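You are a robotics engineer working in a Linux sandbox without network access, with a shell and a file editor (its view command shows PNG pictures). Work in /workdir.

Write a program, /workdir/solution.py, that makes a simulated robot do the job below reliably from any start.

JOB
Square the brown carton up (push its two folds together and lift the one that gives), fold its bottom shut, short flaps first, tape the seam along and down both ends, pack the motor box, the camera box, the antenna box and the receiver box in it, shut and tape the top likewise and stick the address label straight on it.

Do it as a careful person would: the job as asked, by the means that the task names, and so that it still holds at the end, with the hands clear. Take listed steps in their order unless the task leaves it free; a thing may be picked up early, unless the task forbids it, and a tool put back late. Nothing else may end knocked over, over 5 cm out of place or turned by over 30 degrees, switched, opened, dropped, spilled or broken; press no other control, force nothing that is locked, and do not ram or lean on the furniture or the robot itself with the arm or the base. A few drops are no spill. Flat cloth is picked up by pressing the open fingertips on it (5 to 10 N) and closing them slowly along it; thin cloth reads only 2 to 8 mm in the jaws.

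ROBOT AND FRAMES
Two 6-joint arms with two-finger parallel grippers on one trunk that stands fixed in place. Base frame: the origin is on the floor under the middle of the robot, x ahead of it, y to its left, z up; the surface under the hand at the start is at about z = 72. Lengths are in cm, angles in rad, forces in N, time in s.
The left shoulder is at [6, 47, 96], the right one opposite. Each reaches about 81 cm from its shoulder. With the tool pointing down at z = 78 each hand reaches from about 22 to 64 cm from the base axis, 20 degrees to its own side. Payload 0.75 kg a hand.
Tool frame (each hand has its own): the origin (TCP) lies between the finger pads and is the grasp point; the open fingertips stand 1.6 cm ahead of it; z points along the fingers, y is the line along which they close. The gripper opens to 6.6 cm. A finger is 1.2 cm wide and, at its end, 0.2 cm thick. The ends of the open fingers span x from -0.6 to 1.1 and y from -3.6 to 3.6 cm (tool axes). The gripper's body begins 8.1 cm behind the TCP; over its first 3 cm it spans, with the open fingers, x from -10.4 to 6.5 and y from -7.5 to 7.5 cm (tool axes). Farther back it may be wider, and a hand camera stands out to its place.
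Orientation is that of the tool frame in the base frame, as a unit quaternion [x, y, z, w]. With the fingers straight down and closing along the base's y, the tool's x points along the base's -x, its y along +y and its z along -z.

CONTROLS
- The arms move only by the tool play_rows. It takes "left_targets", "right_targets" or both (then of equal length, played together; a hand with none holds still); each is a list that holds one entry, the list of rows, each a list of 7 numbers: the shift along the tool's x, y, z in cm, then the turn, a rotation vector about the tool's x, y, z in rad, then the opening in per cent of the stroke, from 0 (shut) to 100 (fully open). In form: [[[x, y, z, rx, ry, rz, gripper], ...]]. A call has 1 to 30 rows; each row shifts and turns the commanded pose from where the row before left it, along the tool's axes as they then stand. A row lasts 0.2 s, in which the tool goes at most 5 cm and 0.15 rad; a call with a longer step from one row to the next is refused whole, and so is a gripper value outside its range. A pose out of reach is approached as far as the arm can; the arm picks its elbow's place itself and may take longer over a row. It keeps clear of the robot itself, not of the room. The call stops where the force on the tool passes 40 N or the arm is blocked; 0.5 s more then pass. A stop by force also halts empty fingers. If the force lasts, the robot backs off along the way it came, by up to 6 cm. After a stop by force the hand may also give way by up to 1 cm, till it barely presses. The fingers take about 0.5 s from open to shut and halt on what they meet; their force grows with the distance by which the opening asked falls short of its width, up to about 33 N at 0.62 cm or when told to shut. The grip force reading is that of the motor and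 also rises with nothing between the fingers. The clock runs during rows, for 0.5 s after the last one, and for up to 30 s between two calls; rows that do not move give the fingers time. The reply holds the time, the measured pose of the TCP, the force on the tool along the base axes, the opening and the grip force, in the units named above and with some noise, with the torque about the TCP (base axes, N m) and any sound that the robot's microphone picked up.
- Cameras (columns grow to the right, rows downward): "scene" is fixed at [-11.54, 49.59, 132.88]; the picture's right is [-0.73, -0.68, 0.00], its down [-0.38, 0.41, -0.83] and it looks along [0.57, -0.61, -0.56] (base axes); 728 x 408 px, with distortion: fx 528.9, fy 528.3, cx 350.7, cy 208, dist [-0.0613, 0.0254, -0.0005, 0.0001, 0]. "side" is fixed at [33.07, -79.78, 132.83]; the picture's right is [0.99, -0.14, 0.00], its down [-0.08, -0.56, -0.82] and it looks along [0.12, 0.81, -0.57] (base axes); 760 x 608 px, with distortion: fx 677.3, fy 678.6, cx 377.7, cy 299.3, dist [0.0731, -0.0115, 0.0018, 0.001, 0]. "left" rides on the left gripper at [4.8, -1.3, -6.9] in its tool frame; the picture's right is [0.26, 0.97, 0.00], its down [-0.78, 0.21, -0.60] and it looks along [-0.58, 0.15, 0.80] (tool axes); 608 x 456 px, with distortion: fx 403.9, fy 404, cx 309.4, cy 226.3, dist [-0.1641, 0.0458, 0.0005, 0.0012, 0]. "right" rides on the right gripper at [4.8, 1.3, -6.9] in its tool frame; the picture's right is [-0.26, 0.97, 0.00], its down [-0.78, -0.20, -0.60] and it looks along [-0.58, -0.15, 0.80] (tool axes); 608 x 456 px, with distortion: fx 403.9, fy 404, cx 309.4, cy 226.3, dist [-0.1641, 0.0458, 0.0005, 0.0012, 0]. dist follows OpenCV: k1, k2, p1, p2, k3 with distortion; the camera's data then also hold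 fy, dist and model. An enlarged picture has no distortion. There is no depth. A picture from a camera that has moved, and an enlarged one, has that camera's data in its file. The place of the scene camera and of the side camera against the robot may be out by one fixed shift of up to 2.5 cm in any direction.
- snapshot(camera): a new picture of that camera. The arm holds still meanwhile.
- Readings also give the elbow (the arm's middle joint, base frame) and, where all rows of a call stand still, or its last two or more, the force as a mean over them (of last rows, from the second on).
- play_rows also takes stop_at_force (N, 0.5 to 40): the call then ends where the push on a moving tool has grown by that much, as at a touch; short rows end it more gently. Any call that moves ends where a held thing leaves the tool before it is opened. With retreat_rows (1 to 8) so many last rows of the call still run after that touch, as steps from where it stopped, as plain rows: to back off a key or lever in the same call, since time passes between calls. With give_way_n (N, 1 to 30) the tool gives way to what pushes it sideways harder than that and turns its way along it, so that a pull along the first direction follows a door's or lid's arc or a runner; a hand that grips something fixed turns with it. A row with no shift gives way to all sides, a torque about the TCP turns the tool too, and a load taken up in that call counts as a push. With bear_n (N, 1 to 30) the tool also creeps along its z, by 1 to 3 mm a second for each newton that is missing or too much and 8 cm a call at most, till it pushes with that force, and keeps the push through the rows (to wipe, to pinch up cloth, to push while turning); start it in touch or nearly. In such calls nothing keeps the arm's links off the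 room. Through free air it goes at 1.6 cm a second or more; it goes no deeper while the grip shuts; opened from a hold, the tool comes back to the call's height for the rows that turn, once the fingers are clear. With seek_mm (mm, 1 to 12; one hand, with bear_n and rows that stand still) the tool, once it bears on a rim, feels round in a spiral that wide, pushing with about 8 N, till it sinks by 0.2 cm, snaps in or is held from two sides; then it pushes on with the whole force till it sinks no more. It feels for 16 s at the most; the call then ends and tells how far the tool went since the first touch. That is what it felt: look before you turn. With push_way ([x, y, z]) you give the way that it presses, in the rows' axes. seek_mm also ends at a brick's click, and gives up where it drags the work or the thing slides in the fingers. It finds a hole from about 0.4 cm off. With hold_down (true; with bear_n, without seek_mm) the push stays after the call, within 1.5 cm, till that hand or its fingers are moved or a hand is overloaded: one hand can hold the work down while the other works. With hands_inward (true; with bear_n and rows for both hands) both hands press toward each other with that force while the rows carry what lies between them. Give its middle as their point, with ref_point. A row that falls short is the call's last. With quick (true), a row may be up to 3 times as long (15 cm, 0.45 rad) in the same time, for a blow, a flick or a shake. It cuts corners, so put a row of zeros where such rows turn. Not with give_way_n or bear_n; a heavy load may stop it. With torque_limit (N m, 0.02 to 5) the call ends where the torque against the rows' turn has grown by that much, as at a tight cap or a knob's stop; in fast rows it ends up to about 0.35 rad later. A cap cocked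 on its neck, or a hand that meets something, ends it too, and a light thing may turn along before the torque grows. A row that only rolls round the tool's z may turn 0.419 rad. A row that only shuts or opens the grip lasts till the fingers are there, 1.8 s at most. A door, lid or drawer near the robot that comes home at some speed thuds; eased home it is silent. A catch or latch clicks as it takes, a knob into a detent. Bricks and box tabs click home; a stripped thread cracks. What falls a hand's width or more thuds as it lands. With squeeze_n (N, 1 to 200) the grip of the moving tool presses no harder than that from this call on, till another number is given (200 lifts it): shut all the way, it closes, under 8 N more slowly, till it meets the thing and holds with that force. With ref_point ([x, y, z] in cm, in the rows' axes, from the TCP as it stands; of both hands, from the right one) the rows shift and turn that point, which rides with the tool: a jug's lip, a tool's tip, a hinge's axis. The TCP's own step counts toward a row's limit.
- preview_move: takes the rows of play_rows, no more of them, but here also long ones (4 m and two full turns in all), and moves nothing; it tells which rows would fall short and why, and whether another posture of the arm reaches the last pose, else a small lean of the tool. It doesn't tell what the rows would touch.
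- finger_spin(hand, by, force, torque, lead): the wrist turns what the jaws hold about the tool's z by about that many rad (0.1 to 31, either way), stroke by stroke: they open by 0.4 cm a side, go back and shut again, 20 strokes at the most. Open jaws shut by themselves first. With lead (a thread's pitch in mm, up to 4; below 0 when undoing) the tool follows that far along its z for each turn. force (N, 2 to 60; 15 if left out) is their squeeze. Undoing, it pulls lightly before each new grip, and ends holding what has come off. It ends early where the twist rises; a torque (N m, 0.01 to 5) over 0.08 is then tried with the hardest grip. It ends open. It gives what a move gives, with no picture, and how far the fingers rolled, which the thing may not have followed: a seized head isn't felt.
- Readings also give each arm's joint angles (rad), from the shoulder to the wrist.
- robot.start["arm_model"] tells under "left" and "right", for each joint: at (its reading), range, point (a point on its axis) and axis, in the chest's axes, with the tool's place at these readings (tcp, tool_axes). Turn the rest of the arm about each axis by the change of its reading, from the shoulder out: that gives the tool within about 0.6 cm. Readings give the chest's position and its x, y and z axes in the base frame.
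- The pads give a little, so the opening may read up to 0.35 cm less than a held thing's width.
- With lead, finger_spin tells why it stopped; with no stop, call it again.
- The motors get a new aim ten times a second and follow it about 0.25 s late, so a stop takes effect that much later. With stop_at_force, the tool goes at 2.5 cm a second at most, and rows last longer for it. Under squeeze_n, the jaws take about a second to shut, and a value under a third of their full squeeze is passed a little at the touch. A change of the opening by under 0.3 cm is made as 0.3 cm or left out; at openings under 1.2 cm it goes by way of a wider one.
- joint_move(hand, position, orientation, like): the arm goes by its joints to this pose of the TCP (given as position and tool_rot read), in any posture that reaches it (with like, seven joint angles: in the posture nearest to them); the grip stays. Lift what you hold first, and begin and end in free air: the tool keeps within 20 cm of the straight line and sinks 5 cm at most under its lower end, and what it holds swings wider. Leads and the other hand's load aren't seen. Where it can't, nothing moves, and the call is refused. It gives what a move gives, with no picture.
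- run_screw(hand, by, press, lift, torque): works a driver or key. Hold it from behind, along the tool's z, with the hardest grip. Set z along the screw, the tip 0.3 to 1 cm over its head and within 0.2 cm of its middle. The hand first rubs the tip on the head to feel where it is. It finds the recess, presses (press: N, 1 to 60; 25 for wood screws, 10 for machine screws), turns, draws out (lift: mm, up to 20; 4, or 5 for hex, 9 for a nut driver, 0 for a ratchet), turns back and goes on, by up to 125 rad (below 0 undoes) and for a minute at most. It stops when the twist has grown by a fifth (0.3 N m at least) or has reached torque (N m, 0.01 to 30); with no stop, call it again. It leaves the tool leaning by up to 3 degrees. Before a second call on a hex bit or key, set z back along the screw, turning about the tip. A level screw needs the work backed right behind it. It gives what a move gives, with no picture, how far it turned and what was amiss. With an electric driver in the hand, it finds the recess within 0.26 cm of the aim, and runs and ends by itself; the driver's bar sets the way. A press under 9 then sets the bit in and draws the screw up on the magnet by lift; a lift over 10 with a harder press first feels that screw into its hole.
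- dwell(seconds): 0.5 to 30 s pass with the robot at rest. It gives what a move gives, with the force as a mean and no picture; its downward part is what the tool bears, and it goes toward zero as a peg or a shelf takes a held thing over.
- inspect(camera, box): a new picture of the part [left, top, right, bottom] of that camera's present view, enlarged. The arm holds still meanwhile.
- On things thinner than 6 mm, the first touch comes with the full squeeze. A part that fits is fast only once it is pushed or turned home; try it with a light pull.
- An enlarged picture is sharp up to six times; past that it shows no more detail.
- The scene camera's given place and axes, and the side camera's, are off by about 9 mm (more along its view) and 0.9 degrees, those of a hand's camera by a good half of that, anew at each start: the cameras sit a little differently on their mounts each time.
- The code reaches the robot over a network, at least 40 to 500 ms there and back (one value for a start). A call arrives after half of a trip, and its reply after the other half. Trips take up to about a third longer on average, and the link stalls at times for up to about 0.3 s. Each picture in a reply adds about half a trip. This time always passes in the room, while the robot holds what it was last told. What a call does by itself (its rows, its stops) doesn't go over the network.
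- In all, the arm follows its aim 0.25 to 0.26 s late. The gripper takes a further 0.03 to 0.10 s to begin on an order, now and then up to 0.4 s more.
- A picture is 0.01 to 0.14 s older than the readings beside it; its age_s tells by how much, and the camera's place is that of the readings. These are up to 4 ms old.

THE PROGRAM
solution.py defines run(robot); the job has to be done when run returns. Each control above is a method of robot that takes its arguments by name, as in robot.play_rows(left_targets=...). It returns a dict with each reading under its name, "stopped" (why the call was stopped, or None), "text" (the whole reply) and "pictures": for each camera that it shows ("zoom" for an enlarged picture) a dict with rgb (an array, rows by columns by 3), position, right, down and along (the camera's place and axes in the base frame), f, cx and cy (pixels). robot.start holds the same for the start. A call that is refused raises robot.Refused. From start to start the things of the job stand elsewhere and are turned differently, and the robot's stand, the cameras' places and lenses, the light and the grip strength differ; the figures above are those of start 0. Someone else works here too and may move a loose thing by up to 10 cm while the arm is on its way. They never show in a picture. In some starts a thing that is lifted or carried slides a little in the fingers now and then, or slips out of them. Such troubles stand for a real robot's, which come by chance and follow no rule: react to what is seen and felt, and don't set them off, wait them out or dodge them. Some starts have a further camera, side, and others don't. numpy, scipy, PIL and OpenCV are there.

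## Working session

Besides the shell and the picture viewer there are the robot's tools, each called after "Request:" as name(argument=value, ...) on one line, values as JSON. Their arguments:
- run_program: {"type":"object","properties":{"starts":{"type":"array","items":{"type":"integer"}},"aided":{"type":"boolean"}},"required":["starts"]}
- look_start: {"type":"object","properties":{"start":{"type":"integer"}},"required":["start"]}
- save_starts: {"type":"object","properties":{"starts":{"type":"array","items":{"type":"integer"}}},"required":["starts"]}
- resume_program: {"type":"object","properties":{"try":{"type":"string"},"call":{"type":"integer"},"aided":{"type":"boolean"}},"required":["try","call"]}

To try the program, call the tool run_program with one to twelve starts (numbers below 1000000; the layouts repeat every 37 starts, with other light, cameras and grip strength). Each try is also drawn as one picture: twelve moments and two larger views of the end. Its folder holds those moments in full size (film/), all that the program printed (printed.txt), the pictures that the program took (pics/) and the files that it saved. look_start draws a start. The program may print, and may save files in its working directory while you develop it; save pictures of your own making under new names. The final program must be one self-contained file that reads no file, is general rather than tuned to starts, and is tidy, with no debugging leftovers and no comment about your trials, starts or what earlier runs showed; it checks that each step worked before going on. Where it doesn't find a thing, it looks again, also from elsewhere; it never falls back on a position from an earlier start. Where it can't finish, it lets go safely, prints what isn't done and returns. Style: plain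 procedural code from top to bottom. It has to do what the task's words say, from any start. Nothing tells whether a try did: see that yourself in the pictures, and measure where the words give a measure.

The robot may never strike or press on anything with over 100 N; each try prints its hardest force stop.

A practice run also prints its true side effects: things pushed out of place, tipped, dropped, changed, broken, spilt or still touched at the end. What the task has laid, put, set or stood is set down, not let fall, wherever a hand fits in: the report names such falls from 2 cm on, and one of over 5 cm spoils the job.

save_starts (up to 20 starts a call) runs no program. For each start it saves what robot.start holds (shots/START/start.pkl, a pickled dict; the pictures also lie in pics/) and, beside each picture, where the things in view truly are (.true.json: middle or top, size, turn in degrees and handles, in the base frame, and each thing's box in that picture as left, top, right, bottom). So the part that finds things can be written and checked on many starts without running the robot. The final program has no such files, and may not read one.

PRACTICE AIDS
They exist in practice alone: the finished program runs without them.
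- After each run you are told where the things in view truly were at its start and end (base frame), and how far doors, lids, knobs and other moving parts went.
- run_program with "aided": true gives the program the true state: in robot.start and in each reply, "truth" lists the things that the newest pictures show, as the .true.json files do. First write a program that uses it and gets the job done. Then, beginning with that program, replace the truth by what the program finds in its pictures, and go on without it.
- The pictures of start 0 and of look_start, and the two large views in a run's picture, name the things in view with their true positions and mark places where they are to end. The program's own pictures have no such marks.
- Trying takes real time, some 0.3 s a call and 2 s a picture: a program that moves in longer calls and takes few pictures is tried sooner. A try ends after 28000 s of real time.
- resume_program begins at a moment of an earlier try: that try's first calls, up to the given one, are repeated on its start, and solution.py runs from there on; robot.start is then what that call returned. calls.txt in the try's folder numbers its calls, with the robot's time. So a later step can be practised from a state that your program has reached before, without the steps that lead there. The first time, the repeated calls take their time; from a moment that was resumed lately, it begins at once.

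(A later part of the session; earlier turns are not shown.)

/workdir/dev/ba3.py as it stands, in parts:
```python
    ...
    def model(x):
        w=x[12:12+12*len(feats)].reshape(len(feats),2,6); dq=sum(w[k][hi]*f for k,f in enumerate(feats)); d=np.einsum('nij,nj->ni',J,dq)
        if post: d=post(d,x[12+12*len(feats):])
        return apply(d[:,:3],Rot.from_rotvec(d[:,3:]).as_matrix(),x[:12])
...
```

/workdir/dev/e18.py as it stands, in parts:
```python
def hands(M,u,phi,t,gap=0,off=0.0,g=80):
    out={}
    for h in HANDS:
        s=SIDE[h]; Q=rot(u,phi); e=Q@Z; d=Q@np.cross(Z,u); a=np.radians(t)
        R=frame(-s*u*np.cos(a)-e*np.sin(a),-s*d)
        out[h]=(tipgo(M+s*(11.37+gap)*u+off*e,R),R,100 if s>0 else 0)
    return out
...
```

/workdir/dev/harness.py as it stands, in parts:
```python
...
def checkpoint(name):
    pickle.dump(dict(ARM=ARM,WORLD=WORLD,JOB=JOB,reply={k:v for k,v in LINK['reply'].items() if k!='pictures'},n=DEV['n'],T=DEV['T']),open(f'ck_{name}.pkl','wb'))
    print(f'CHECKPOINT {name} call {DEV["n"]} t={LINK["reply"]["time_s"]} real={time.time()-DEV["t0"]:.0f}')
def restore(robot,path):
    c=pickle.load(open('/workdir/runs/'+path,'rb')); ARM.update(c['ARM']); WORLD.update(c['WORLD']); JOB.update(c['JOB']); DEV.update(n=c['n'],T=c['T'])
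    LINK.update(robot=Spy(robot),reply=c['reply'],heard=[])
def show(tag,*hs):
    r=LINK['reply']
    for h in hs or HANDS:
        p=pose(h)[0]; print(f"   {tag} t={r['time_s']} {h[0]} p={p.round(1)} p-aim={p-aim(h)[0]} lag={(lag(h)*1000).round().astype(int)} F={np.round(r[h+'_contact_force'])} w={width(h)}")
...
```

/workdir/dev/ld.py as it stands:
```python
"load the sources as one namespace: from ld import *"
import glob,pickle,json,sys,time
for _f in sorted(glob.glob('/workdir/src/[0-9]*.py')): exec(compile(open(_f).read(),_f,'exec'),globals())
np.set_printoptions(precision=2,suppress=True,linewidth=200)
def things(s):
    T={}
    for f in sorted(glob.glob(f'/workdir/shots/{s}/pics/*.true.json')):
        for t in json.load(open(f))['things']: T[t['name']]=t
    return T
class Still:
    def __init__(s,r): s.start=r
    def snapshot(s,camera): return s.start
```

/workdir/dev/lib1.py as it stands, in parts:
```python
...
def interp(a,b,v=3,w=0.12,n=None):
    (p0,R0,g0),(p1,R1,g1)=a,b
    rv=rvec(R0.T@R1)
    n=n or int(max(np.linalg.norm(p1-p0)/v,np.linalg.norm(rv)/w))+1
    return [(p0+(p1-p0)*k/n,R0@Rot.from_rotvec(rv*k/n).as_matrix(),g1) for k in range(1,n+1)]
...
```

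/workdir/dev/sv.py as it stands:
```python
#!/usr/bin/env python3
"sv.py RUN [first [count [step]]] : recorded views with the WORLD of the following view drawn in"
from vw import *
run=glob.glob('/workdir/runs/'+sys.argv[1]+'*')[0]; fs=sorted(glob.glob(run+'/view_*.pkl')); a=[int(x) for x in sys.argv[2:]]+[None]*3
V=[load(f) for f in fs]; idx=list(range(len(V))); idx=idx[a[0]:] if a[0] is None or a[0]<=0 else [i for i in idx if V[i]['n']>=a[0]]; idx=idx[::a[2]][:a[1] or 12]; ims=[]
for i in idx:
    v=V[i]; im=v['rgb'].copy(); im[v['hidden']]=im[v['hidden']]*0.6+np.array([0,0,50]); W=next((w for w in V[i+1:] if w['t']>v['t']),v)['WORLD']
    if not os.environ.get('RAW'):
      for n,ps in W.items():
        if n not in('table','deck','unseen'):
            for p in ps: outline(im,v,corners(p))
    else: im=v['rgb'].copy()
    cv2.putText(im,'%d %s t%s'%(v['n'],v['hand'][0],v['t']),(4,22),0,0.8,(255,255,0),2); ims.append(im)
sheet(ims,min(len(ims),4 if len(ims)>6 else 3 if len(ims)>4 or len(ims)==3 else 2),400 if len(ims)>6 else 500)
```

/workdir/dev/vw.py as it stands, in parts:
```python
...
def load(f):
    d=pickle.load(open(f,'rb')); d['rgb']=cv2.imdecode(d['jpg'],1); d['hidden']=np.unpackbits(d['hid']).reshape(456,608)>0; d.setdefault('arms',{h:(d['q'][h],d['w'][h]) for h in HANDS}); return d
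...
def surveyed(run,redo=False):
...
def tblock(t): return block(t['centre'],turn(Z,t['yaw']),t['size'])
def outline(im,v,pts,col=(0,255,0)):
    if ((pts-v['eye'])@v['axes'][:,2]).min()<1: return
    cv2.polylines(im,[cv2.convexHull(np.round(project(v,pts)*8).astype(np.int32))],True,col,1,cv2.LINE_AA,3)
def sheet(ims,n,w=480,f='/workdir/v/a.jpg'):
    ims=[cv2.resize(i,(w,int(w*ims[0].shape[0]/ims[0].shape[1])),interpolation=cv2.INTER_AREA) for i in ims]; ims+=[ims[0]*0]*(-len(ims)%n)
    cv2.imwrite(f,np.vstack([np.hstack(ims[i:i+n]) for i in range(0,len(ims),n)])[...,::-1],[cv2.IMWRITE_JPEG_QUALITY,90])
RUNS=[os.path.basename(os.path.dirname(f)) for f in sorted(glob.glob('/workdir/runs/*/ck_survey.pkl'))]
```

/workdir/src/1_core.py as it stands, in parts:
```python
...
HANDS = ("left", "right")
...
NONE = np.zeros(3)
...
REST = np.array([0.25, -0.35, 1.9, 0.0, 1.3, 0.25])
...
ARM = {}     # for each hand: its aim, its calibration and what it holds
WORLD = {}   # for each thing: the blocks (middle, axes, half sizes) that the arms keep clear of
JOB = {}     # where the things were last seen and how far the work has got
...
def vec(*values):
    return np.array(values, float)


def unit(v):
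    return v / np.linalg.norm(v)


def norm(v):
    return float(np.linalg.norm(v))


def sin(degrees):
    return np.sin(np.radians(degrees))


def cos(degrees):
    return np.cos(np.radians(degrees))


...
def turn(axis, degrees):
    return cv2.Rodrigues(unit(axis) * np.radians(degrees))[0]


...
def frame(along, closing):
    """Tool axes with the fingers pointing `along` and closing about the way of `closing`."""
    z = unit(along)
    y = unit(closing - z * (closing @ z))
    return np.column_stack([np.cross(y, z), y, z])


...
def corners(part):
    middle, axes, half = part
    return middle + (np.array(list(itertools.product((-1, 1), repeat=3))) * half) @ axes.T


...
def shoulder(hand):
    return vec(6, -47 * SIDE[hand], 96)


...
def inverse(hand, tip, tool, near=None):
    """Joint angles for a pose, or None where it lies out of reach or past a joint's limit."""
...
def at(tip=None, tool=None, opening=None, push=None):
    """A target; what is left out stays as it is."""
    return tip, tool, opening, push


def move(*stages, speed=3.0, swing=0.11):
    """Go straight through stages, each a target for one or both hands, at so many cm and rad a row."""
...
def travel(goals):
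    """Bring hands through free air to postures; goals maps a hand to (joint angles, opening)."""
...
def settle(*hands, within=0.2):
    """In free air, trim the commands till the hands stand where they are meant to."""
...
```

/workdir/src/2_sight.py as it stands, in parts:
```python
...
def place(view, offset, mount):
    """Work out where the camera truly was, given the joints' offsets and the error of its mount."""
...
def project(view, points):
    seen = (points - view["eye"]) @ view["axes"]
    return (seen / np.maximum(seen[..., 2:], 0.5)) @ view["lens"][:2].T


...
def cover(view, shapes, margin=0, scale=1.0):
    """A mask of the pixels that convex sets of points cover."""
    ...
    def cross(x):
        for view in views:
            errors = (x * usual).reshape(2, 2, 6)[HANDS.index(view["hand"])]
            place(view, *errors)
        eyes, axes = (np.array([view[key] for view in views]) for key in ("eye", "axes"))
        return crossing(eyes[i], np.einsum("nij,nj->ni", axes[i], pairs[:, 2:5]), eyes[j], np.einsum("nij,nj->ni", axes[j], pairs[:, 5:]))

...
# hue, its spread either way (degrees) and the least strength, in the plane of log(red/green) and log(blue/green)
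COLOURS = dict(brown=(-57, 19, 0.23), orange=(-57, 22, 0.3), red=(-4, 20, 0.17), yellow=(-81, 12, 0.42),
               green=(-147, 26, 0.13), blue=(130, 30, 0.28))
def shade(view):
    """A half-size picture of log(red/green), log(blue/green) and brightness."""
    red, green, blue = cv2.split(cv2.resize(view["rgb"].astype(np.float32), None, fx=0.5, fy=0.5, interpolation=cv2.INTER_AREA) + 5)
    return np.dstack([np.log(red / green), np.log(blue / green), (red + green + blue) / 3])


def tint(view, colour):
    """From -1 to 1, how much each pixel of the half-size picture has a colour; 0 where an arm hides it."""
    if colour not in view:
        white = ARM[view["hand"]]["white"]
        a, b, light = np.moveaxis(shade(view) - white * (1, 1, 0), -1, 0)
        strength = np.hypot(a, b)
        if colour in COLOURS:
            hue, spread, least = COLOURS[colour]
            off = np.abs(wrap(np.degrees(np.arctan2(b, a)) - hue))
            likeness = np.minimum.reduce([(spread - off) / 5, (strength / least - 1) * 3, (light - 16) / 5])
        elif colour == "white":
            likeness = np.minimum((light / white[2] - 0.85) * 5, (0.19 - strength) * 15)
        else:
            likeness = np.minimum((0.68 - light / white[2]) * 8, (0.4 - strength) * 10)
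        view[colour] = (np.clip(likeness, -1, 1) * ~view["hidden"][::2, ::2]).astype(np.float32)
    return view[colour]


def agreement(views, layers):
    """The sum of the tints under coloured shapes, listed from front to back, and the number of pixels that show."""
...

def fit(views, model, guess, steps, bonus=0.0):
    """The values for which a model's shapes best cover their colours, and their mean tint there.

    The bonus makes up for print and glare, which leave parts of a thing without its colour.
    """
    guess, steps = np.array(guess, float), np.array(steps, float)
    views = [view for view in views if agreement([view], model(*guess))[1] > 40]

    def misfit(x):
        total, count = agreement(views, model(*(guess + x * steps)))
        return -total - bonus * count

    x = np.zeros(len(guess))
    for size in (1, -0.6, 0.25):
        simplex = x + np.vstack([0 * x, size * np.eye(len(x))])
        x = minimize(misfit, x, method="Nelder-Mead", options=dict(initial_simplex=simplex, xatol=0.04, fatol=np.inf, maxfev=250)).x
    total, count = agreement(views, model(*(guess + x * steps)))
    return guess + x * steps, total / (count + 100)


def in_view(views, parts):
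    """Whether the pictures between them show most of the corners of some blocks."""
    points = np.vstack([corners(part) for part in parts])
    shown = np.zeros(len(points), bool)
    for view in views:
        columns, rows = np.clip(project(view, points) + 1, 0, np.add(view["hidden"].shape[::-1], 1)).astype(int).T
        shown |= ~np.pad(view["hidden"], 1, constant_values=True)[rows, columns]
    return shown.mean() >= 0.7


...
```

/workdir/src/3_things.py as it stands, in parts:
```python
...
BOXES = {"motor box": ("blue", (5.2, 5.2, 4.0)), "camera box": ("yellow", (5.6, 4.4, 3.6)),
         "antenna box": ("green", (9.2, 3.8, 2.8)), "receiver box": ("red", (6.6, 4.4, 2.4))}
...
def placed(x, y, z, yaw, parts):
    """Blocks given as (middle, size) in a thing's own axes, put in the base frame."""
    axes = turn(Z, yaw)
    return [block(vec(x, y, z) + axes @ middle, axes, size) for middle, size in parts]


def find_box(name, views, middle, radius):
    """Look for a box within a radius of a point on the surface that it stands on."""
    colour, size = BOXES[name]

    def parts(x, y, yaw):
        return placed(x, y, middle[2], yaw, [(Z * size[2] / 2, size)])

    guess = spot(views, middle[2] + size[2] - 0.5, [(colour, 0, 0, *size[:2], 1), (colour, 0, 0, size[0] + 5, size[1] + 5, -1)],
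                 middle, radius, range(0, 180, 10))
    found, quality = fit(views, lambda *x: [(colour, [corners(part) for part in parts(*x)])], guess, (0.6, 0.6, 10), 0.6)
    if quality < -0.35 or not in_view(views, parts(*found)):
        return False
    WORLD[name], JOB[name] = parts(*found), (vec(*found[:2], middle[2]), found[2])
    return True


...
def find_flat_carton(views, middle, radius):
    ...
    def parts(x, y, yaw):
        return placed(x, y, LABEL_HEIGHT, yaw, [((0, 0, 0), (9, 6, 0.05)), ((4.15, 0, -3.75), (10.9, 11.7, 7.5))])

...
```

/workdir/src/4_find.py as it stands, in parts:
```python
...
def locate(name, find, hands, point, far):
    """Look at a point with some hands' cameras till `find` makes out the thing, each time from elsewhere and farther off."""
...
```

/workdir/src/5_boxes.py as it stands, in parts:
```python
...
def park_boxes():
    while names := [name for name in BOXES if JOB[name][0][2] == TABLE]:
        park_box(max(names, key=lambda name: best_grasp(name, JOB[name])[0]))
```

Request:
resume_program(try="054_start0", call=24, aided=true)

```text
start 0: the program ran to its end; ended at 107 s after 47 calls; force stops 0; side effects: ct camera is still touched; ct antenna is still touched; ct receiver is still touched; picture: runs/055_start0/film.png
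truly, at the start (base frame, cm): brown carton middle [44.3, -10.8, 72.2], turned -108.0 degrees; motor box middle [37.4, 23.9, 74.0], turned 157.0 degrees; brown carton inside top [40.1, -9.4, 79.8], turned -108.0 degrees; camera box middle [31.3, 6.9, 73.8], turned 117.0 degrees; antenna box middle [46.6, 22.0, 73.4], turned -79.0 degrees; receiver box middle [41.0, 9.2, 73.2], turned 88.0 degrees; address label middle [56.1, 13.2, 79.5], turned -66.0 degrees; label feeder middle [59.6, 14.8, 75.7], turned -66.0 degrees; brown carton left bottom flap middle [37.3, -4.9, 72.8], turned to 0.0 degrees (shut 90.0, open 0.0); brown carton back bottom flap middle [31.3, -22.4, 73.1], turned to 0.0 degrees (shut 90.0, open 0.0); brown carton front bottom flap middle [35.9, -8.1, 72.2], turned to 0.0 degrees (shut 90.0, open 0.0); brown carton back wall middle [39.8, -25.1, 73.1], turned to 178.0 degrees (shut 90.0, open 0.0); brown carton right bottom flap middle [30.6, -25.8, 72.4], turned to -0.0 degrees (shut 90.0, open 0.0); brown carton left wall middle [45.4, -7.5, 72.8], turned to 2.0 degrees (shut 90.0, open 0.0); brown carton right wall middle [38.7, -28.4, 72.4], turned to 2.0 degrees (shut 90.0, open 0.0); brown carton back top flap middle [48.2, -27.8, 73.1], turned to 0.0 degrees (shut 90.0, open 0.0)
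truly, at the end (base frame, cm): brown carton middle [44.3, -10.8, 72.2], turned -108.0 degrees; motor box middle [37.4, 23.9, 74.0], turned 157.0 degrees; brown carton inside top [40.1, -9.4, 79.8], turned -108.0 degrees; camera box middle [14.0, -5.0, 85.1], turned 179.0 degrees; antenna box middle [4.1, 4.7, 84.7], turned 178.0 degrees; receiver box middle [3.5, -4.9, 84.5], turned -1.0 degrees; address label middle [56.1, 13.2, 79.5], turned -66.0 degrees; label feeder middle [59.6, 14.8, 75.7], turned -66.0 degrees; brown carton left bottom flap middle [37.3, -4.9, 72.8], turned to 0.0 degrees (shut 90.0, open 0.0); brown carton front bottom flap middle [35.9, -8.1, 72.2], turned to 0.0 degrees (shut 90.0, open 0.0); brown carton left wall middle [45.4, -7.5, 72.8], turned to 2.0 degrees (shut 90.0, open 0.0); brown carton right wall middle [38.7, -28.4, 72.4], turned to 2.0 degrees (shut 90.0, open 0.0); brown carton back wall middle [39.8, -25.1, 73.1], turned to 178.0 degrees (shut 90.0, open 0.0); brown carton right top flap middle [46.8, -31.0, 72.4], turned to -0.0 degrees (shut 90.0, open 0.0); red tape gun middle [49.9, -50.3, 74.9], turned -6.0 degrees; brown carton left top flap middle [53.5, -10.1, 72.8], turned to 0.0 degrees (shut 90.0, open 0.0)
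truly, parts that move: brown carton left bottom flap turns from 90 (shut) to 0 (open) degrees: 0 at the start, 0 to 0 on the way, 0 at the end; brown carton back bottom flap turns from 90 (shut) to 0 (open) degrees: 0 at the start, 0 to 0 on the way, 0 at the end; brown carton front bottom flap turns from 90 (shut) to 0 (open) degrees: 0 at the start, 0 to 0 on the way, 0 at the end; brown carton back wall turns from 90 (shut) to 0 (open) degrees: 178 at the start, 178 to 178 on the way, 178 at the end; brown carton right bottom flap turns from 90 (shut) to 0 (open) degrees: -0 at the start, -0 to -0 on the way, -0 at the end; brown carton left wall turns from 90 (shut) to 0 (open) degrees: 2 at the start, 2 to 2 on the way, 2 at the end; brown carton right wall turns from 90 (shut) to 0 (open) degrees: 2 at the start, 2 to 2 on the way, 2 at the end; brown carton back top flap turns from 90 (shut) to 0 (open) degrees: 0 at the start, 0 to 0 on the way, 0 at the end
     32.8 antenna box err [-0.4  0.5] yaw 1.6 q=0.34 cpu 0.1 
     38.5 antenna box err [-0.6  0.6] yaw 1.3 q=0.14 cpu 0.1 
     58.3 camera box err [-0.4  0.4] yaw 0.7 q=0.12 cpu 0.1 
     64.8 camera box err [-0.4  0.4] yaw 0.4 q=0.04 cpu 0.1 
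     81.5 receiver box err [-0.4  0.7] yaw 0.2 q=0.35 cpu 0.1 
     85.6 receiver box err [-0.4  0.6] yaw 0.5 q=0.19 cpu 0.1 
     103.4 motor box err [-0.6  0.7] yaw 1.4 q=0.01 cpu 0.1 
     107.0 motor box err [-1.5 -1.6] yaw 0.6 q=0.11 cpu 0.1 
Traceback (most recent call last):
  File "solution.py", line 1102, in run
    try: main(robot)
         ~~~~^^^^^^^
  File "solution.py", line 1107, in main
    park_boxes()
    ~~~~~~~~~~^^
  File "solution.py", line 1040, in park_boxes
    park_box(max(names, key=lambda name: best_grasp(name, JOB[name])[0]))
    ~~~~~~~~^^^^^^^^^^^^^^^^^^^^^^^^^^^^^^^^^^^^^^^^^^^^^^^^^^^^^^^^^^^^^
  File "solution.py", line 1019, in park_box
    take_box(name, views, hand, tip, tool, opening)
    ~~~~~~~~^^^^^^^^^^^^^^^^^^^^^^^^^^^^^^^^^^^^^^^
  File "solution.py", line 988, in take_box
    raise Trouble(f"the {name} is no longer where it was")
<run_path>.Trouble: the motor box is no longer where it was
END t 107.0 calls 71 real 77
```

```bash
cd /workdir/dev; ./sv.py 055
```

```text
(no output)
```

View /workdir/v/a.jpg

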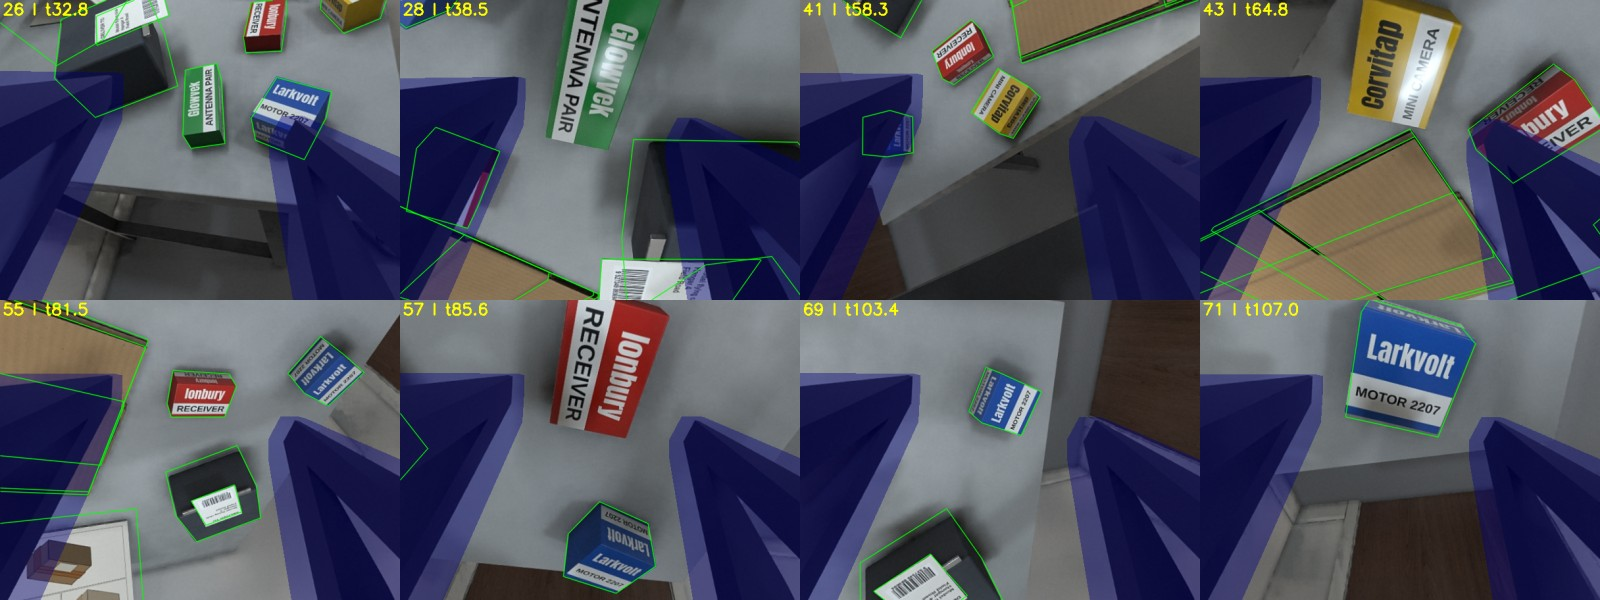

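```bash
cd /workdir && python3 - <<'E'
p='src/2_sight.py'; s=open(p).read()
s=s.replace('''        if colour in COLOURS:
            hue''','''        if colour.endswith(" box"):
            likeness = filled(tint(view, colour[:-4]))
        elif colour in COLOURS:
            hue''')
s=s.replace('''def tint(view, colour):''','''def filled(likeness):
    """A colour's map with the print and glare filled in that lie between its patches."""
    _, patches, stats, _ = cv2.connectedComponentsWithStats((likeness > 0.2).astype(np.uint8))
    mask = (patches > 0) & (stats[patches, cv2.CC_STAT_AREA] >= 8)
    count, groups = cv2.connectedComponents(cv2.dilate(mask.astype(np.uint8), np.ones((21, 21), np.uint8)))
    inside = np.full(likeness.shape, -1, np.float32)
    for group in range(1, count):
        cv2.fillConvexPoly(inside, cv2.convexHull(np.argwhere(mask & (groups == group))[:, ::-1].astype(np.int32)), 0.6)
    return np.maximum(likeness, inside)


def tint(view, colour):''')
open(p,'w').write(s)
p='src/3_things.py'; s=open(p).read()
for c in('blue','yellow','green','red'): s=s.replace('("%s", ('%c,'("%s box", ('%c,1)
s=s.replace("guess, (0.6, 0.6, 10), 0.6)\n    if quality < -0.35","guess, (0.6, 0.6, 10), 0.3)\n    if quality < 0.2")
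open(p,'w').write(s)
E
grep -n '" box\|box", (' src/3_things.py | head; cat > dev/t9.py <<'E'
from vw import *
Q=[0]; _f=fit
def fit(*a):
    r=_f(*a); Q[0]=r[1]; return r
import ld; ld.__dict__['fit']=fit; find_box.__globals__['fit']=fit
ims=[]
for r in RUNS:
    V,P,T=surveyed(r); out=[]
    for n in BOXES:
        assert find_box(n,V,vec(43,12,72),32),(r,n,Q); m,y=JOB[n]; q=Q[0]; E=[]; c=np.array(T[n]['centre'])
        for v in V:
            if in_view([v],WORLD[n]) and norm(v['eye']-m)<48:
                ok=find_box(n,[v],m,12); E.append((norm(JOB[n][0]-m) if ok else 9,Q[0]))
                if E[-1][0]>0.7:
                    im=v['rgb'].copy(); outline(im,v,corners(WORLD[n][0])); x,yy=project(v,m+2*Z).astype(int)+80; ims.append(np.pad(im,((80,80),(80,80),(0,0)))[yy-70:yy+70,x-70:x+70])
                JOB[n]=m,y; WORLD[n]=placed(*m,y,[(Z*BOXES[n][1][2]/2,BOXES[n][1])])
        E=np.array(E+[(0,1)]); out.append('%s %s q%.2f max %.1f qmin %.2f'%(n[:3],(m-c)[:2].round(1),q,E[:,0].max(),E[:,1].min()))
    print(r[4:],' | '.join(out))
V=[load(f) for f in sorted(glob.glob('/workdir/runs/055_start0/view*pkl'))]; ARM.update(V[0]['ARM'])
for i,n in enumerate(['antenna box','camera box','receiver box','motor box']):
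    c=np.array(V[0]['truth'][n]['centre'])*(1,1,0)+72*Z
    for vs in (V[2*i:2*i+1],V[2*i:2*i+2]): print(n,find_box(n,vs,c,3),JOB[n][0]-c,'%.1f %.2f'%(JOB[n][1],Q[0]))
if ims: sheet(ims[:24],8,200)
E
cd dev; python3 t9.py
```

```text
3:BOXES = {"motor box": ("blue box", (5.2, 5.2, 4.0)), "camera box": ("yellow box", (5.6, 4.4, 3.6)),
4:         "antenna box": ("green box", (9.2, 3.8, 2.8)), "receiver box": ("red box", (6.6, 4.4, 2.4))}
start0 mot [-0.6  0.6] q0.61 max 0.0 qmin 1.00 | cam [-0.4  0.4] q0.68 max 0.0 qmin 1.00 | ant [-0.4  0.7] q0.75 max 0.1 qmin 0.70 | rec [-0.4  0.6] q0.74 max 0.1 qmin 0.71
start16 mot [-0.2 -0.1] q0.67 max 0.0 qmin 1.00 | cam [ 0.1 -0.2] q0.60 max 0.4 qmin 0.54 | ant [-0.2 -0.4] q0.74 max 0.3 qmin 0.67 | rec [-0.1 -0.2] q0.74 max 0.2 qmin 0.61
start21 mot [-0.2  0.3] q0.41 max 0.2 qmin 0.31 | cam [-0.3  0.2] q0.45 max 0.3 qmin 0.53 | ant [0.  0.1] q0.74 max 0.7 qmin 0.70 | rec [-0.1  0.1] q0.72 max 0.2 qmin 0.73
start25 mot [ 0.1 -0.1] q0.70 max 0.1 qmin 0.65 | cam [ 0.1 -0.1] q0.51 max 0.8 qmin 0.55 | ant [ 0.2 -0.2] q0.74 max 0.1 qmin 0.67 | rec [ 0.1 -0.1] q0.73 max 0.0 qmin 1.00
start26 mot [0.6 0. ] q0.50 max 0.0 qmin 1.00 | cam [0.7 0. ] q0.60 max 0.0 qmin 1.00 | ant [ 0.8 -0.1] q0.71 max 0.2 qmin 0.79 | rec [ 0.7 -0. ] q0.59 max 0.4 qmin 0.57
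start32 mot [-0.6  0. ] q0.42 max 0.1 qmin 0.59 | cam [-0.6  0. ] q0.59 max 9.0 qmin 0.20 | ant [-0.5  0.1] q0.67 max 0.3 qmin 0.66 | rec [-0.6 -0.1] q0.70 max 0.2 qmin 0.70
start4 mot [-0.3  0.3] q0.60 max 0.0 qmin 1.00 | cam [-0.1  0.3] q0.51 max 0.3 qmin 0.45 | ant [-0.2  0.3] q0.70 max 0.2 qmin 0.66 | rec [-0.2  0.2] q0.78 max 0.1 qmin 0.70
start8 mot [ 0.1 -0.3] q0.56 max 0.0 qmin 1.00 | cam [-0.  -0.2] q0.44 max 0.0 qmin 1.00 | ant [ 0.  -0.4] q0.69 max 0.0 qmin 1.00 | rec [-0.1 -0.3] q0.71 max 9.0 qmin 0.68
start9 mot [-0.7  0.1] q0.51 max 0.0 qmin 1.00 | cam [-0.6  0.1] q0.63 max 0.3 qmin 0.52 | ant [-0.7 -0.1] q0.79 max 0.0 qmin 1.00 | rec [-0.7  0. ] q0.65 max 0.0 qmin 1.00
antenna box True [-0.39  0.55  0.  ] 103.1 0.79
antenna box True [-0.56  0.61  0.  ] 102.1 0.79
camera box True [-0.29  0.82  0.  ] 60.4 0.46
camera box True [-0.43  0.46  0.  ] 118.4 0.72
receiver box True [-0.38  0.68  0.  ] 88.1 0.79
receiver box True [-0.43  0.59  0.  ] 88.7 0.81
motor box True [-0.55  0.71  0.  ] 157.2 0.57
motor box True [-0.51  0.74  0.  ] 157.6 0.67
```

```bash
cd /workdir/dev; cat > t10.py <<'E'
from vw import *
V=[load(f) for f in sorted(glob.glob('/workdir/runs/055_start0/view*pkl'))]; ARM.update(V[0]['ARM']); ims=[]
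def crop(v,c,m):
    x,y=project(v,m).astype(int)+80; t=cv2.resize((tint(v,c)*127+127).astype('u1'),None,fx=2,fy=2,interpolation=0); t=np.dstack([t]*3)
    return [np.pad(i,((80,80),(80,80),(0,0)))[y-70:y+70,x-70:x+70] for i in (v['rgb'],t)]
ims+=crop(V[2],'yellow box',vec(31,7,74))+crop(V[6],'blue box',vec(37,24,74))
for r,n in (('053_start32','camera box'),('053_start25','camera box'),('053_start21','motor box'),('053_start21','camera box')):
    V,P,T=surveyed(r); c=np.array(T[n]['centre']); k=0
    for v in V:
        if in_view([v],[tblock(T[n])]) and norm(v['eye']-c)<50 and k<2: ims+=crop(v,BOXES[n][0],c); k+=1
sheet(ims,8,200)
E
python3 t10.py
```

```text
(no output)
```

View /workdir/v/a.jpg

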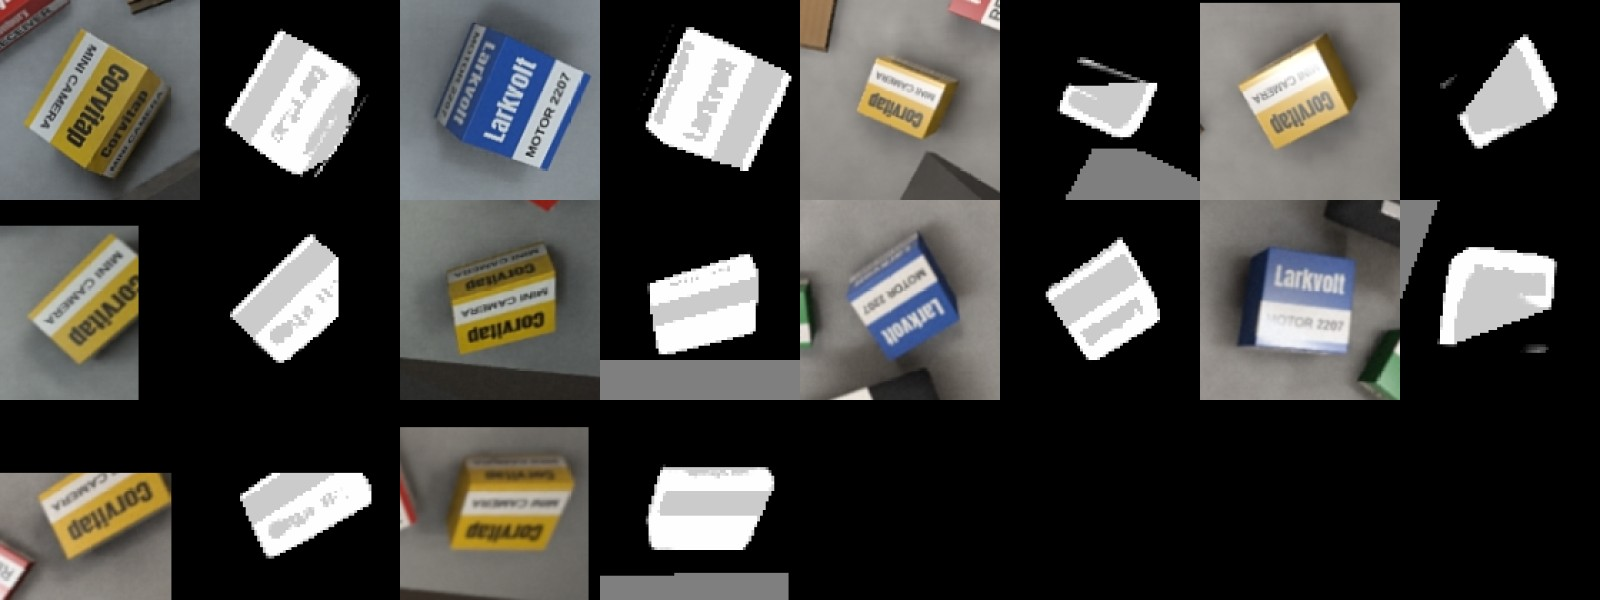

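```bash
cd /workdir/dev; python3 - <<'E'
from vw import *
for r in RUNS:
    V,P,T=surveyed(r); out=[]
    for n,lo,hi,st in (('camera box',-120,-40,0.25),('brown carton',-120,0,0.15)):
        find_box('camera box',V,vec(43,12,72),32); find_flat_carton(V,vec(44,-22,72),22); H=[]
        for v in V:
            m=cover(v,[corners(p) for p in WORLD[n if 'box' in n else 'carton']],scale=0.5)&~v['hidden'][::2,::2]; m=cv2.erode(m.astype('u1'),np.ones((3,3)))>0
            s=(shade(v)-ARM[v['hand']]['white']*(1,1,0))[m]; h=np.degrees(np.arctan2(s[:,1],s[:,0])); k=(np.hypot(*s.T[:2])>st)&(h>lo)&(h<hi)
            H.append(np.c_[h,np.hypot(*s.T[:2])][k])
        H=np.vstack(H); out.append('%s hue %s str %s'%(n[:3],np.percentile(H[:,0],(2,10,50,90,98)).round(),np.percentile(H[:,1],(2,10,50,90,98)).round(2)))
    print(r[4:],*out)
E
```

```text
start0 cam hue [-83. -82. -79. -76. -70.] str [0.31 0.57 1.15 1.4  1.68] bro hue [-58. -57. -56. -54. -53.] str [0.31 0.32 0.36 0.38 0.4 ]
start16 cam hue [-82. -81. -78. -73. -70.] str [0.28 0.41 0.89 1.33 1.66] bro hue [-59. -57. -55. -53. -52.] str [0.3  0.33 0.35 0.37 0.38]
start21 cam hue [-84. -82. -78. -72. -68.] str [0.28 0.43 0.9  1.33 1.83] bro hue [-59. -58. -56. -54. -53.] str [0.31 0.34 0.35 0.37 0.39]
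start25 cam hue [-84. -83. -79. -75. -72.] str [0.29 0.46 0.96 1.51 1.87] bro hue [-59. -58. -56. -54. -53.] str [0.31 0.34 0.36 0.37 0.38]
start26 cam hue [-84. -83. -79. -74. -72.] str [0.31 0.51 1.04 1.59 1.93] bro hue [-61. -60. -58. -56. -55.] str [0.31 0.34 0.35 0.37 0.38]
start32 cam hue [-83. -82. -79. -72. -68.] str [0.27 0.4  1.04 1.46 1.74] bro hue [-60. -59. -57. -54. -52.] str [0.33 0.35 0.38 0.4  0.41]
start4 cam hue [-82. -81. -79. -73. -70.] str [0.3  0.46 0.99 1.28 1.5 ] bro hue [-60. -60. -59. -57. -56.] str [0.33 0.35 0.36 0.37 0.38]
start8 cam hue [-83. -82. -79. -74. -70.] str [0.29 0.46 1.02 1.58 1.84] bro hue [-60. -59. -57. -55. -53.] str [0.31 0.34 0.36 0.38 0.39]
start9 cam hue [-83. -82. -79. -74. -69.] str [0.3  0.42 1.   1.36 1.64] bro hue [-60. -59. -58. -56. -54.] str [0.34 0.37 0.38 0.41 0.42]
```

```bash
cd /workdir && python3 - <<'E'
p='src/2_sight.py'; s=open(p).read()
s=s.replace('yellow=(-81, 12, 0.42)','yellow=(-81, 14, 0.28)').replace('brown=(-57, 19, 0.23)','brown=(-55, 16, 0.23)').replace('cv2.CC_STAT_AREA] >= 8','cv2.CC_STAT_AREA] >= 5')
s=s.replace('''def fit(views, model, guess, steps, bonus=0.0):
    """The values for which a model's shapes best cover their colours, and their mean tint there.
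''','''def fit(views, model, guesses, steps, bonus=0.0):
    """The values for which a model's shapes best cover their colours, and their mean tint there.
''')
old=s[s.index('    guess, steps = np.array(guess, float)'):s.index('def in_view(')]
new='''    guesses, steps = np.atleast_2d(guesses).astype(float), np.diag(steps)
    views = [view for view in views if agreement([view], model(*guesses[0]))[1] > 40]

    def misfit(x):
        total, count = agreement(views, model(*x @ steps))
        return -total - bonus * count

    def improve(x, size):
        simplex = x + np.vstack([0 * x, size * np.eye(len(x))])
        return minimize(misfit, x, method="Nelder-Mead", options=dict(initial_simplex=simplex, xatol=0.04, fatol=np.inf, maxfev=250)).x

    best = min((improve(x, 1) for x in guesses @ np.linalg.inv(steps)), key=misfit)
    best = improve(improve(best, -0.6), 0.25) @ steps
    total, count = agreement(views, model(*best))
    return best, total / (count + 100)


'''
s=s.replace(old,new)
open(p,'w').write(s)
p='src/3_things.py'; s=open(p).read()
s=s.replace("    found, quality = fit(views, lambda *x: [(colour, [corners(part) for part in parts(*x)])], guess, (0.6, 0.6, 10), 0.3)","    guesses = [guess + (0, 0, more) for more in (0, 45, 90, 135)]\n    found, quality = fit(views, lambda *x: [(colour, [corners(part) for part in parts(*x)])], guesses, (0.6, 0.6, 10), 0.3)")
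open(p,'w').write(s)
E
cd dev; python3 t9.py
```

```text
start0 mot [-0.6  0.6] q0.61 max 0.0 qmin 1.00 | cam [-0.3  0.4] q0.74 max 0.0 qmin 1.00 | ant [-0.5  0.7] q0.76 max 0.1 qmin 0.70 | rec [-0.4  0.6] q0.74 max 0.0 qmin 0.71
start16 mot [-0.2 -0.1] q0.66 max 0.0 qmin 1.00 | cam [ 0.  -0.3] q0.69 max 0.4 qmin 0.61 | ant [-0.2 -0.4] q0.74 max 0.2 qmin 0.67 | rec [-0.1 -0.2] q0.74 max 0.2 qmin 0.63
start21 mot [-0.2  0.3] q0.41 max 0.2 qmin 0.31 | cam [-0.2  0.1] q0.57 max 0.4 qmin 0.57 | ant [0.  0.1] q0.74 max 0.7 qmin 0.70 | rec [-0.1  0.1] q0.72 max 0.3 qmin 0.73
start25 mot [ 0.1 -0.1] q0.70 max 0.1 qmin 0.65 | cam [ 0.1 -0.1] q0.61 max 0.6 qmin 0.59 | ant [ 0.2 -0.2] q0.74 max 0.1 qmin 0.67 | rec [ 0.1 -0.1] q0.73 max 0.0 qmin 1.00
start26 mot [0.6 0. ] q0.51 max 0.0 qmin 1.00 | cam [0.8 0. ] q0.69 max 0.0 qmin 1.00 | ant [ 0.8 -0.1] q0.71 max 0.2 qmin 0.79 | rec [0.7 0. ] q0.60 max 0.4 qmin 0.58
start32 mot [-0.6  0. ] q0.42 max 0.1 qmin 0.61 | cam [-0.6  0. ] q0.72 max 0.4 qmin 0.61 | ant [-0.4  0. ] q0.69 max 0.2 qmin 0.65 | rec [-0.6 -0.1] q0.70 max 0.3 qmin 0.70
start4 mot [-0.3  0.2] q0.61 max 0.0 qmin 1.00 | cam [-0.1  0.3] q0.64 max 0.5 qmin 0.53 | ant [-0.2  0.3] q0.70 max 0.2 qmin 0.66 | rec [-0.2  0.2] q0.78 max 0.1 qmin 0.71
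start8 mot [ 0.1 -0.3] q0.56 max 0.0 qmin 1.00 | cam [ 0.  -0.3] q0.57 max 0.0 qmin 1.00 | ant [ 0.  -0.4] q0.69 max 0.0 qmin 1.00 | rec [-0.1 -0.3] q0.73 max 0.0 qmin 0.70
start9 mot [-0.7  0. ] q0.51 max 0.0 qmin 1.00 | cam [-0.6  0.1] q0.71 max 0.4 qmin 0.62 | ant [-0.7 -0.1] q0.80 max 0.0 qmin 1.00 | rec [-0.7  0. ] q0.75 max 0.0 qmin 1.00
antenna box True [-0.39  0.55  0.  ] 103.1 0.79
antenna box True [-0.58  0.63  0.  ] 282.1 0.79
camera box True [-0.39  0.44  0.  ] 118.7 0.74
camera box True [-0.42  0.45  0.  ] 118.3 0.78
receiver box True [-0.38  0.68  0.  ] 88.1 0.79
receiver box True [-0.42  0.56  0.  ] 89.0 0.81
motor box True [-0.45  0.98  0.  ] 248.2 0.59
motor box True [-0.51  0.74  0.  ] 157.6 0.67
```

```bash
cd /workdir && cat > src/6_square.py <<'E'
# ---------------------------------------------------------------- squaring the carton up

def locate_flat_carton():
    middle = JOB["flat carton"][0]
    locate("carton", lambda views, radius: find_flat_carton(views, middle, radius), HANDS, middle, 46)


def pressing(hand, place):
    """The pose in which a hand's shut fingertips bear on the flat carton at a place."""
    middle, yaw = place
    tip = middle + turn(Z, yaw) @ {"left": vec(-13, -3, 0.8), "right": vec(5, 0, 1.15)}[hand]
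    outward = unit((tip - shoulder(hand)) * (1, 1, 0))
    lean = np.interp(norm(tip - shoulder(hand)), (55, 64), (0, 12))
    return tip, frame(outward * sin(lean) - Z * cos(lean), Y)


def drag(hands, places):
    """Slide the flat carton through places under the fingertips of some hands."""
    first, last = ({hand: pressing(hand, place) for hand in hands} for place in (places[0], places[-1]))
    travel({hand: (inverse(hand, first[hand][0] + 5 * Z, first[hand][1]) if hand in hands else REST, 0) for hand in HANDS})
    move({hand: at(tip + 1.2 * Z) for hand, (tip, _) in first.items()})
    settle(*hands, within=0.4)
    move({hand: at(tip, push=-5 * Z) for hand, (tip, _) in first.items()}, speed=0.6)
    move(*[{hand: at(*pressing(hand, place)) for hand in hands} for place in places[1:]], speed=1.5)
    move({hand: at(push=NONE) for hand in hands}, {hand: at(tip + 5 * Z) for hand, (tip, _) in last.items()})


E
cat > dev/m3.py <<'E'
def main(robot):
    restore(robot,'054_start0/ck_found.pkl')
    park_boxes()
    checkpoint('parked')
    locate_flat_carton()
    m,y=JOB['flat carton']
    drag(['right'],[(m,y),(m+vec(-3,3,0),y)]); show('d1'); locate_flat_carton(); print(m+vec(-3,3,0),y,JOB['flat carton'])
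    m,y=JOB['flat carton']; g=vec(39.5,-21,72)
    drag(HANDS,[(m+(g-m)*k,y+(-90-y)*k) for k in np.linspace(0,1,5)]); show('d2'); locate_flat_carton(); print(g,JOB['flat carton'])
    checkpoint('dragged')
E
dev/mk dev/m3.py
```

```text
03:15:43
```

Request:
resume_program(try="054_start0", call=24, aided=true)

```text
start 0: the program ran to its end; ended at 154 s after 78 calls; force stops 0; side effects: ct motor is still touched; ct camera is still touched; ct antenna is still touched; ct receiver is still touched; picture: runs/056_start0/film.png
truly, at the start (base frame, cm): brown carton middle [44.3, -10.8, 72.2], turned -108.0 degrees; motor box middle [37.4, 23.9, 74.0], turned 157.0 degrees; brown carton inside top [40.1, -9.4, 79.8], turned -108.0 degrees; camera box middle [31.3, 6.9, 73.8], turned 117.0 degrees; antenna box middle [46.6, 22.0, 73.4], turned -79.0 degrees; receiver box middle [41.0, 9.2, 73.2], turned 88.0 degrees; address label middle [56.1, 13.2, 79.5], turned -66.0 degrees; label feeder middle [59.6, 14.8, 75.7], turned -66.0 degrees; brown carton left bottom flap middle [37.3, -4.9, 72.8], turned to 0.0 degrees (shut 90.0, open 0.0); brown carton back bottom flap middle [31.3, -22.4, 73.1], turned to 0.0 degrees (shut 90.0, open 0.0); brown carton front bottom flap middle [35.9, -8.1, 72.2], turned to 0.0 degrees (shut 90.0, open 0.0); brown carton back wall middle [39.8, -25.1, 73.1], turned to 178.0 degrees (shut 90.0, open 0.0); brown carton right bottom flap middle [30.6, -25.8, 72.4], turned to -0.0 degrees (shut 90.0, open 0.0); brown carton left wall middle [45.4, -7.5, 72.8], turned to 2.0 degrees (shut 90.0, open 0.0); brown carton right wall middle [38.7, -28.4, 72.4], turned to 2.0 degrees (shut 90.0, open 0.0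); brown carton back top flap middle [48.2, -27.8, 73.1], turned to 0.0 degrees (shut 90.0, open 0.0)
truly, at the end (base frame, cm): brown carton middle [40.9, -13.1, 72.2], turned -98.0 degrees; motor box middle [13.9, 4.6, 85.3], turned 89.0 degrees; brown carton inside top [36.5, -12.4, 79.8], turned -98.0 degrees; camera box middle [14.1, -5.1, 85.1], turned 178.0 degrees; antenna box middle [4.1, 4.7, 84.7], turned 179.0 degrees; receiver box middle [3.9, -4.9, 84.5], turned -1.0 degrees; address label middle [56.1, 13.2, 79.5], turned -66.0 degrees; brown carton back bottom flap middle [30.1, -26.7, 73.1], turned to 0.0 degrees (shut 90.0, open 0.0); brown carton right bottom flap middle [30.0, -30.2, 72.4], turned to 0.1 degrees (shut 90.0, open 0.0); brown carton left bottom flap middle [33.0, -8.4, 72.8], turned to 0.0 degrees (shut 90.0, open 0.0); brown carton back wall middle [38.9, -27.9, 73.1], turned to 178.0 degrees (shut 90.0, open 0.0); brown carton right wall middle [38.4, -31.4, 72.4], turned to 2.0 degrees (shut 90.0, open 0.0); brown carton left wall middle [41.4, -9.6, 72.8], turned to 2.0 degrees (shut 90.0, open 0.0); brown carton front bottom flap middle [32.1, -11.8, 72.2], turned to 0.1 degrees (shut 90.0, open 0.0); brown carton back top flap middle [47.7, -29.1, 73.1], turned to 0.0 degrees (shut 90.0, open 0.0); brown carton right top flap middle [46.8, -32.6, 72.4], turned to 0.0 degrees (shut 90.0, open 0.0)
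truly, parts that move: brown carton left bottom flap turns from 90 (shut) to 0 (open) degrees: 0 at the start, 0 to 0 on the way, 0 at the end; brown carton back bottom flap turns from 90 (shut) to 0 (open) degrees: 0 at the start, 0 to 0 on the way, 0 at the end; brown carton front bottom flap turns from 90 (shut) to 0 (open) degrees: 0 at the start, 0 to 0.1 on the way, 0.1 at the end; brown carton back wall turns from 90 (shut) to 0 (open) degrees: 178 at the start, 178 to 178 on the way, 178 at the end; brown carton right bottom flap turns from 90 (shut) to 0 (open) degrees: -0 at the start, -0 to 0.1 on the way, 0.1 at the end; brown carton left wall turns from 90 (shut) to 0 (open) degrees: 2 at the start, 2 to 2 on the way, 2 at the end; brown carton right wall turns from 90 (shut) to 0 (open) degrees: 2 at the start, 2 to 2 on the way, 2 at the end; brown carton back top flap turns from 90 (shut) to 0 (open) degrees: 0 at the start, 0 to 0 on the way, 0 at the end
     32.5 antenna box err [-0.4  0.6] yaw 1.7 q=0.77 cpu 0.1 
     38.1 antenna box err [-0.5  0.6] yaw 0.8 q=0.79 cpu 0.2 
     56.9 camera box err [-0.4  0.4] yaw 1.3 q=0.72 cpu 0.1 
     63.4 camera box err [-0.4  0.4] yaw 1.3 q=0.78 cpu 0.2 
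     80.0 receiver box err [-0.3  0.7] yaw -0.1 q=0.79 cpu 0.1 
     84.0 receiver box err [-0.4  0.6] yaw 0.8 q=0.81 cpu 0.1 
     102.9 motor box err [-0.5  0.9] yaw 0.3 q=0.58 cpu 0.1 
     106.6 motor box err [-0.6  0.6] yaw 0.9 q=0.67 cpu 0.1 
CHECKPOINT parked call 81 t=121.3 real=74
     123.2 flat carton err [0.2 0.7] yaw 0.7 q=0.97 cpu 0.2 
   d1 t=133.0 l p=[ 36.3  39.2 106.3] p-aim=[-0.21 -0.03  0.15] lag=[  8  11  -6 -16   2   8] F=[ 6. -3.  2.] w=0.0
   d1 t=133.0 r p=[ 37.5 -19.3  77.5] p-aim=[-0.2  -0.19 -0.68] lag=[ -4 -16  -1  12   2  -5] F=[-1. -1. -7.] w=0.0
     138.6 flat carton err [-0.1  0.6] yaw 0.7 q=0.96 cpu 0.2 
[ 39.18 -14.32  72.  ] -107.33963609369195 (array([ 39.92, -15.02,  72.  ]), np.float64(-109.32466283491561))
   d2 t=151.2 l p=[36.3 -7.9 77. ] p-aim=[-0.17  0.1  -0.76] lag=[ -4 -21  18   6 -13  -5] F=[ 2. -5. -6.] w=0.0
   d2 t=151.2 r p=[ 39.5 -25.9  77.6] p-aim=[-0.04  0.14 -0.51] lag=[  0 -20  12  -8  -6   6] F=[-0. -1. -8.] w=0.0
     153.9 flat carton err [0.1 0.7] yaw 0.2 q=0.97 cpu 0.2 
[ 39.5 -21.   72. ] (array([ 39.97, -19.88,  72.  ]), np.float64(-97.76690982485529))
CHECKPOINT dragged call 102 t=153.9 real=105
END t 153.9 calls 102 real 105
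```

```bash
cd /workdir && python3 - <<'E'
p='src/6_square.py'; s=open(p).read()
s=s.replace("frame(outward * sin(lean) - Z * cos(lean), Y)","frame(outward * sin(lean) - Z * cos(lean), np.cross(Z, outward))").replace("push=-5 * Z","push=-PRESS[0] * Z").replace("def pressing","PRESS=[5]\ndef pressing")
open(p,'w').write(s)
E
cat > dev/m3.py <<'E'
def main(robot):
    restore(robot,'056_start0/ck_dragged.pkl')
    for f,gy,yy in ((5,-21,-78),(10,-21,-100),(3,-21,-80),(7,-16,-100),(7,-20,-90)):
        PRESS[0]=f; m,y=JOB['flat carton']; g=vec(39.5,gy,72)
        drag(HANDS,[(m+(g-m)*k,y+(yy-y)*k) for k in np.linspace(0,1,5)]); locate_flat_carton(); print(f,'wanted',g-m,yy-y,'got',JOB['flat carton'][0]-m,JOB['flat carton'][1]-y)
    checkpoint('dragged')
E
dev/mk dev/m3.py
```

```text
03:18:13
```

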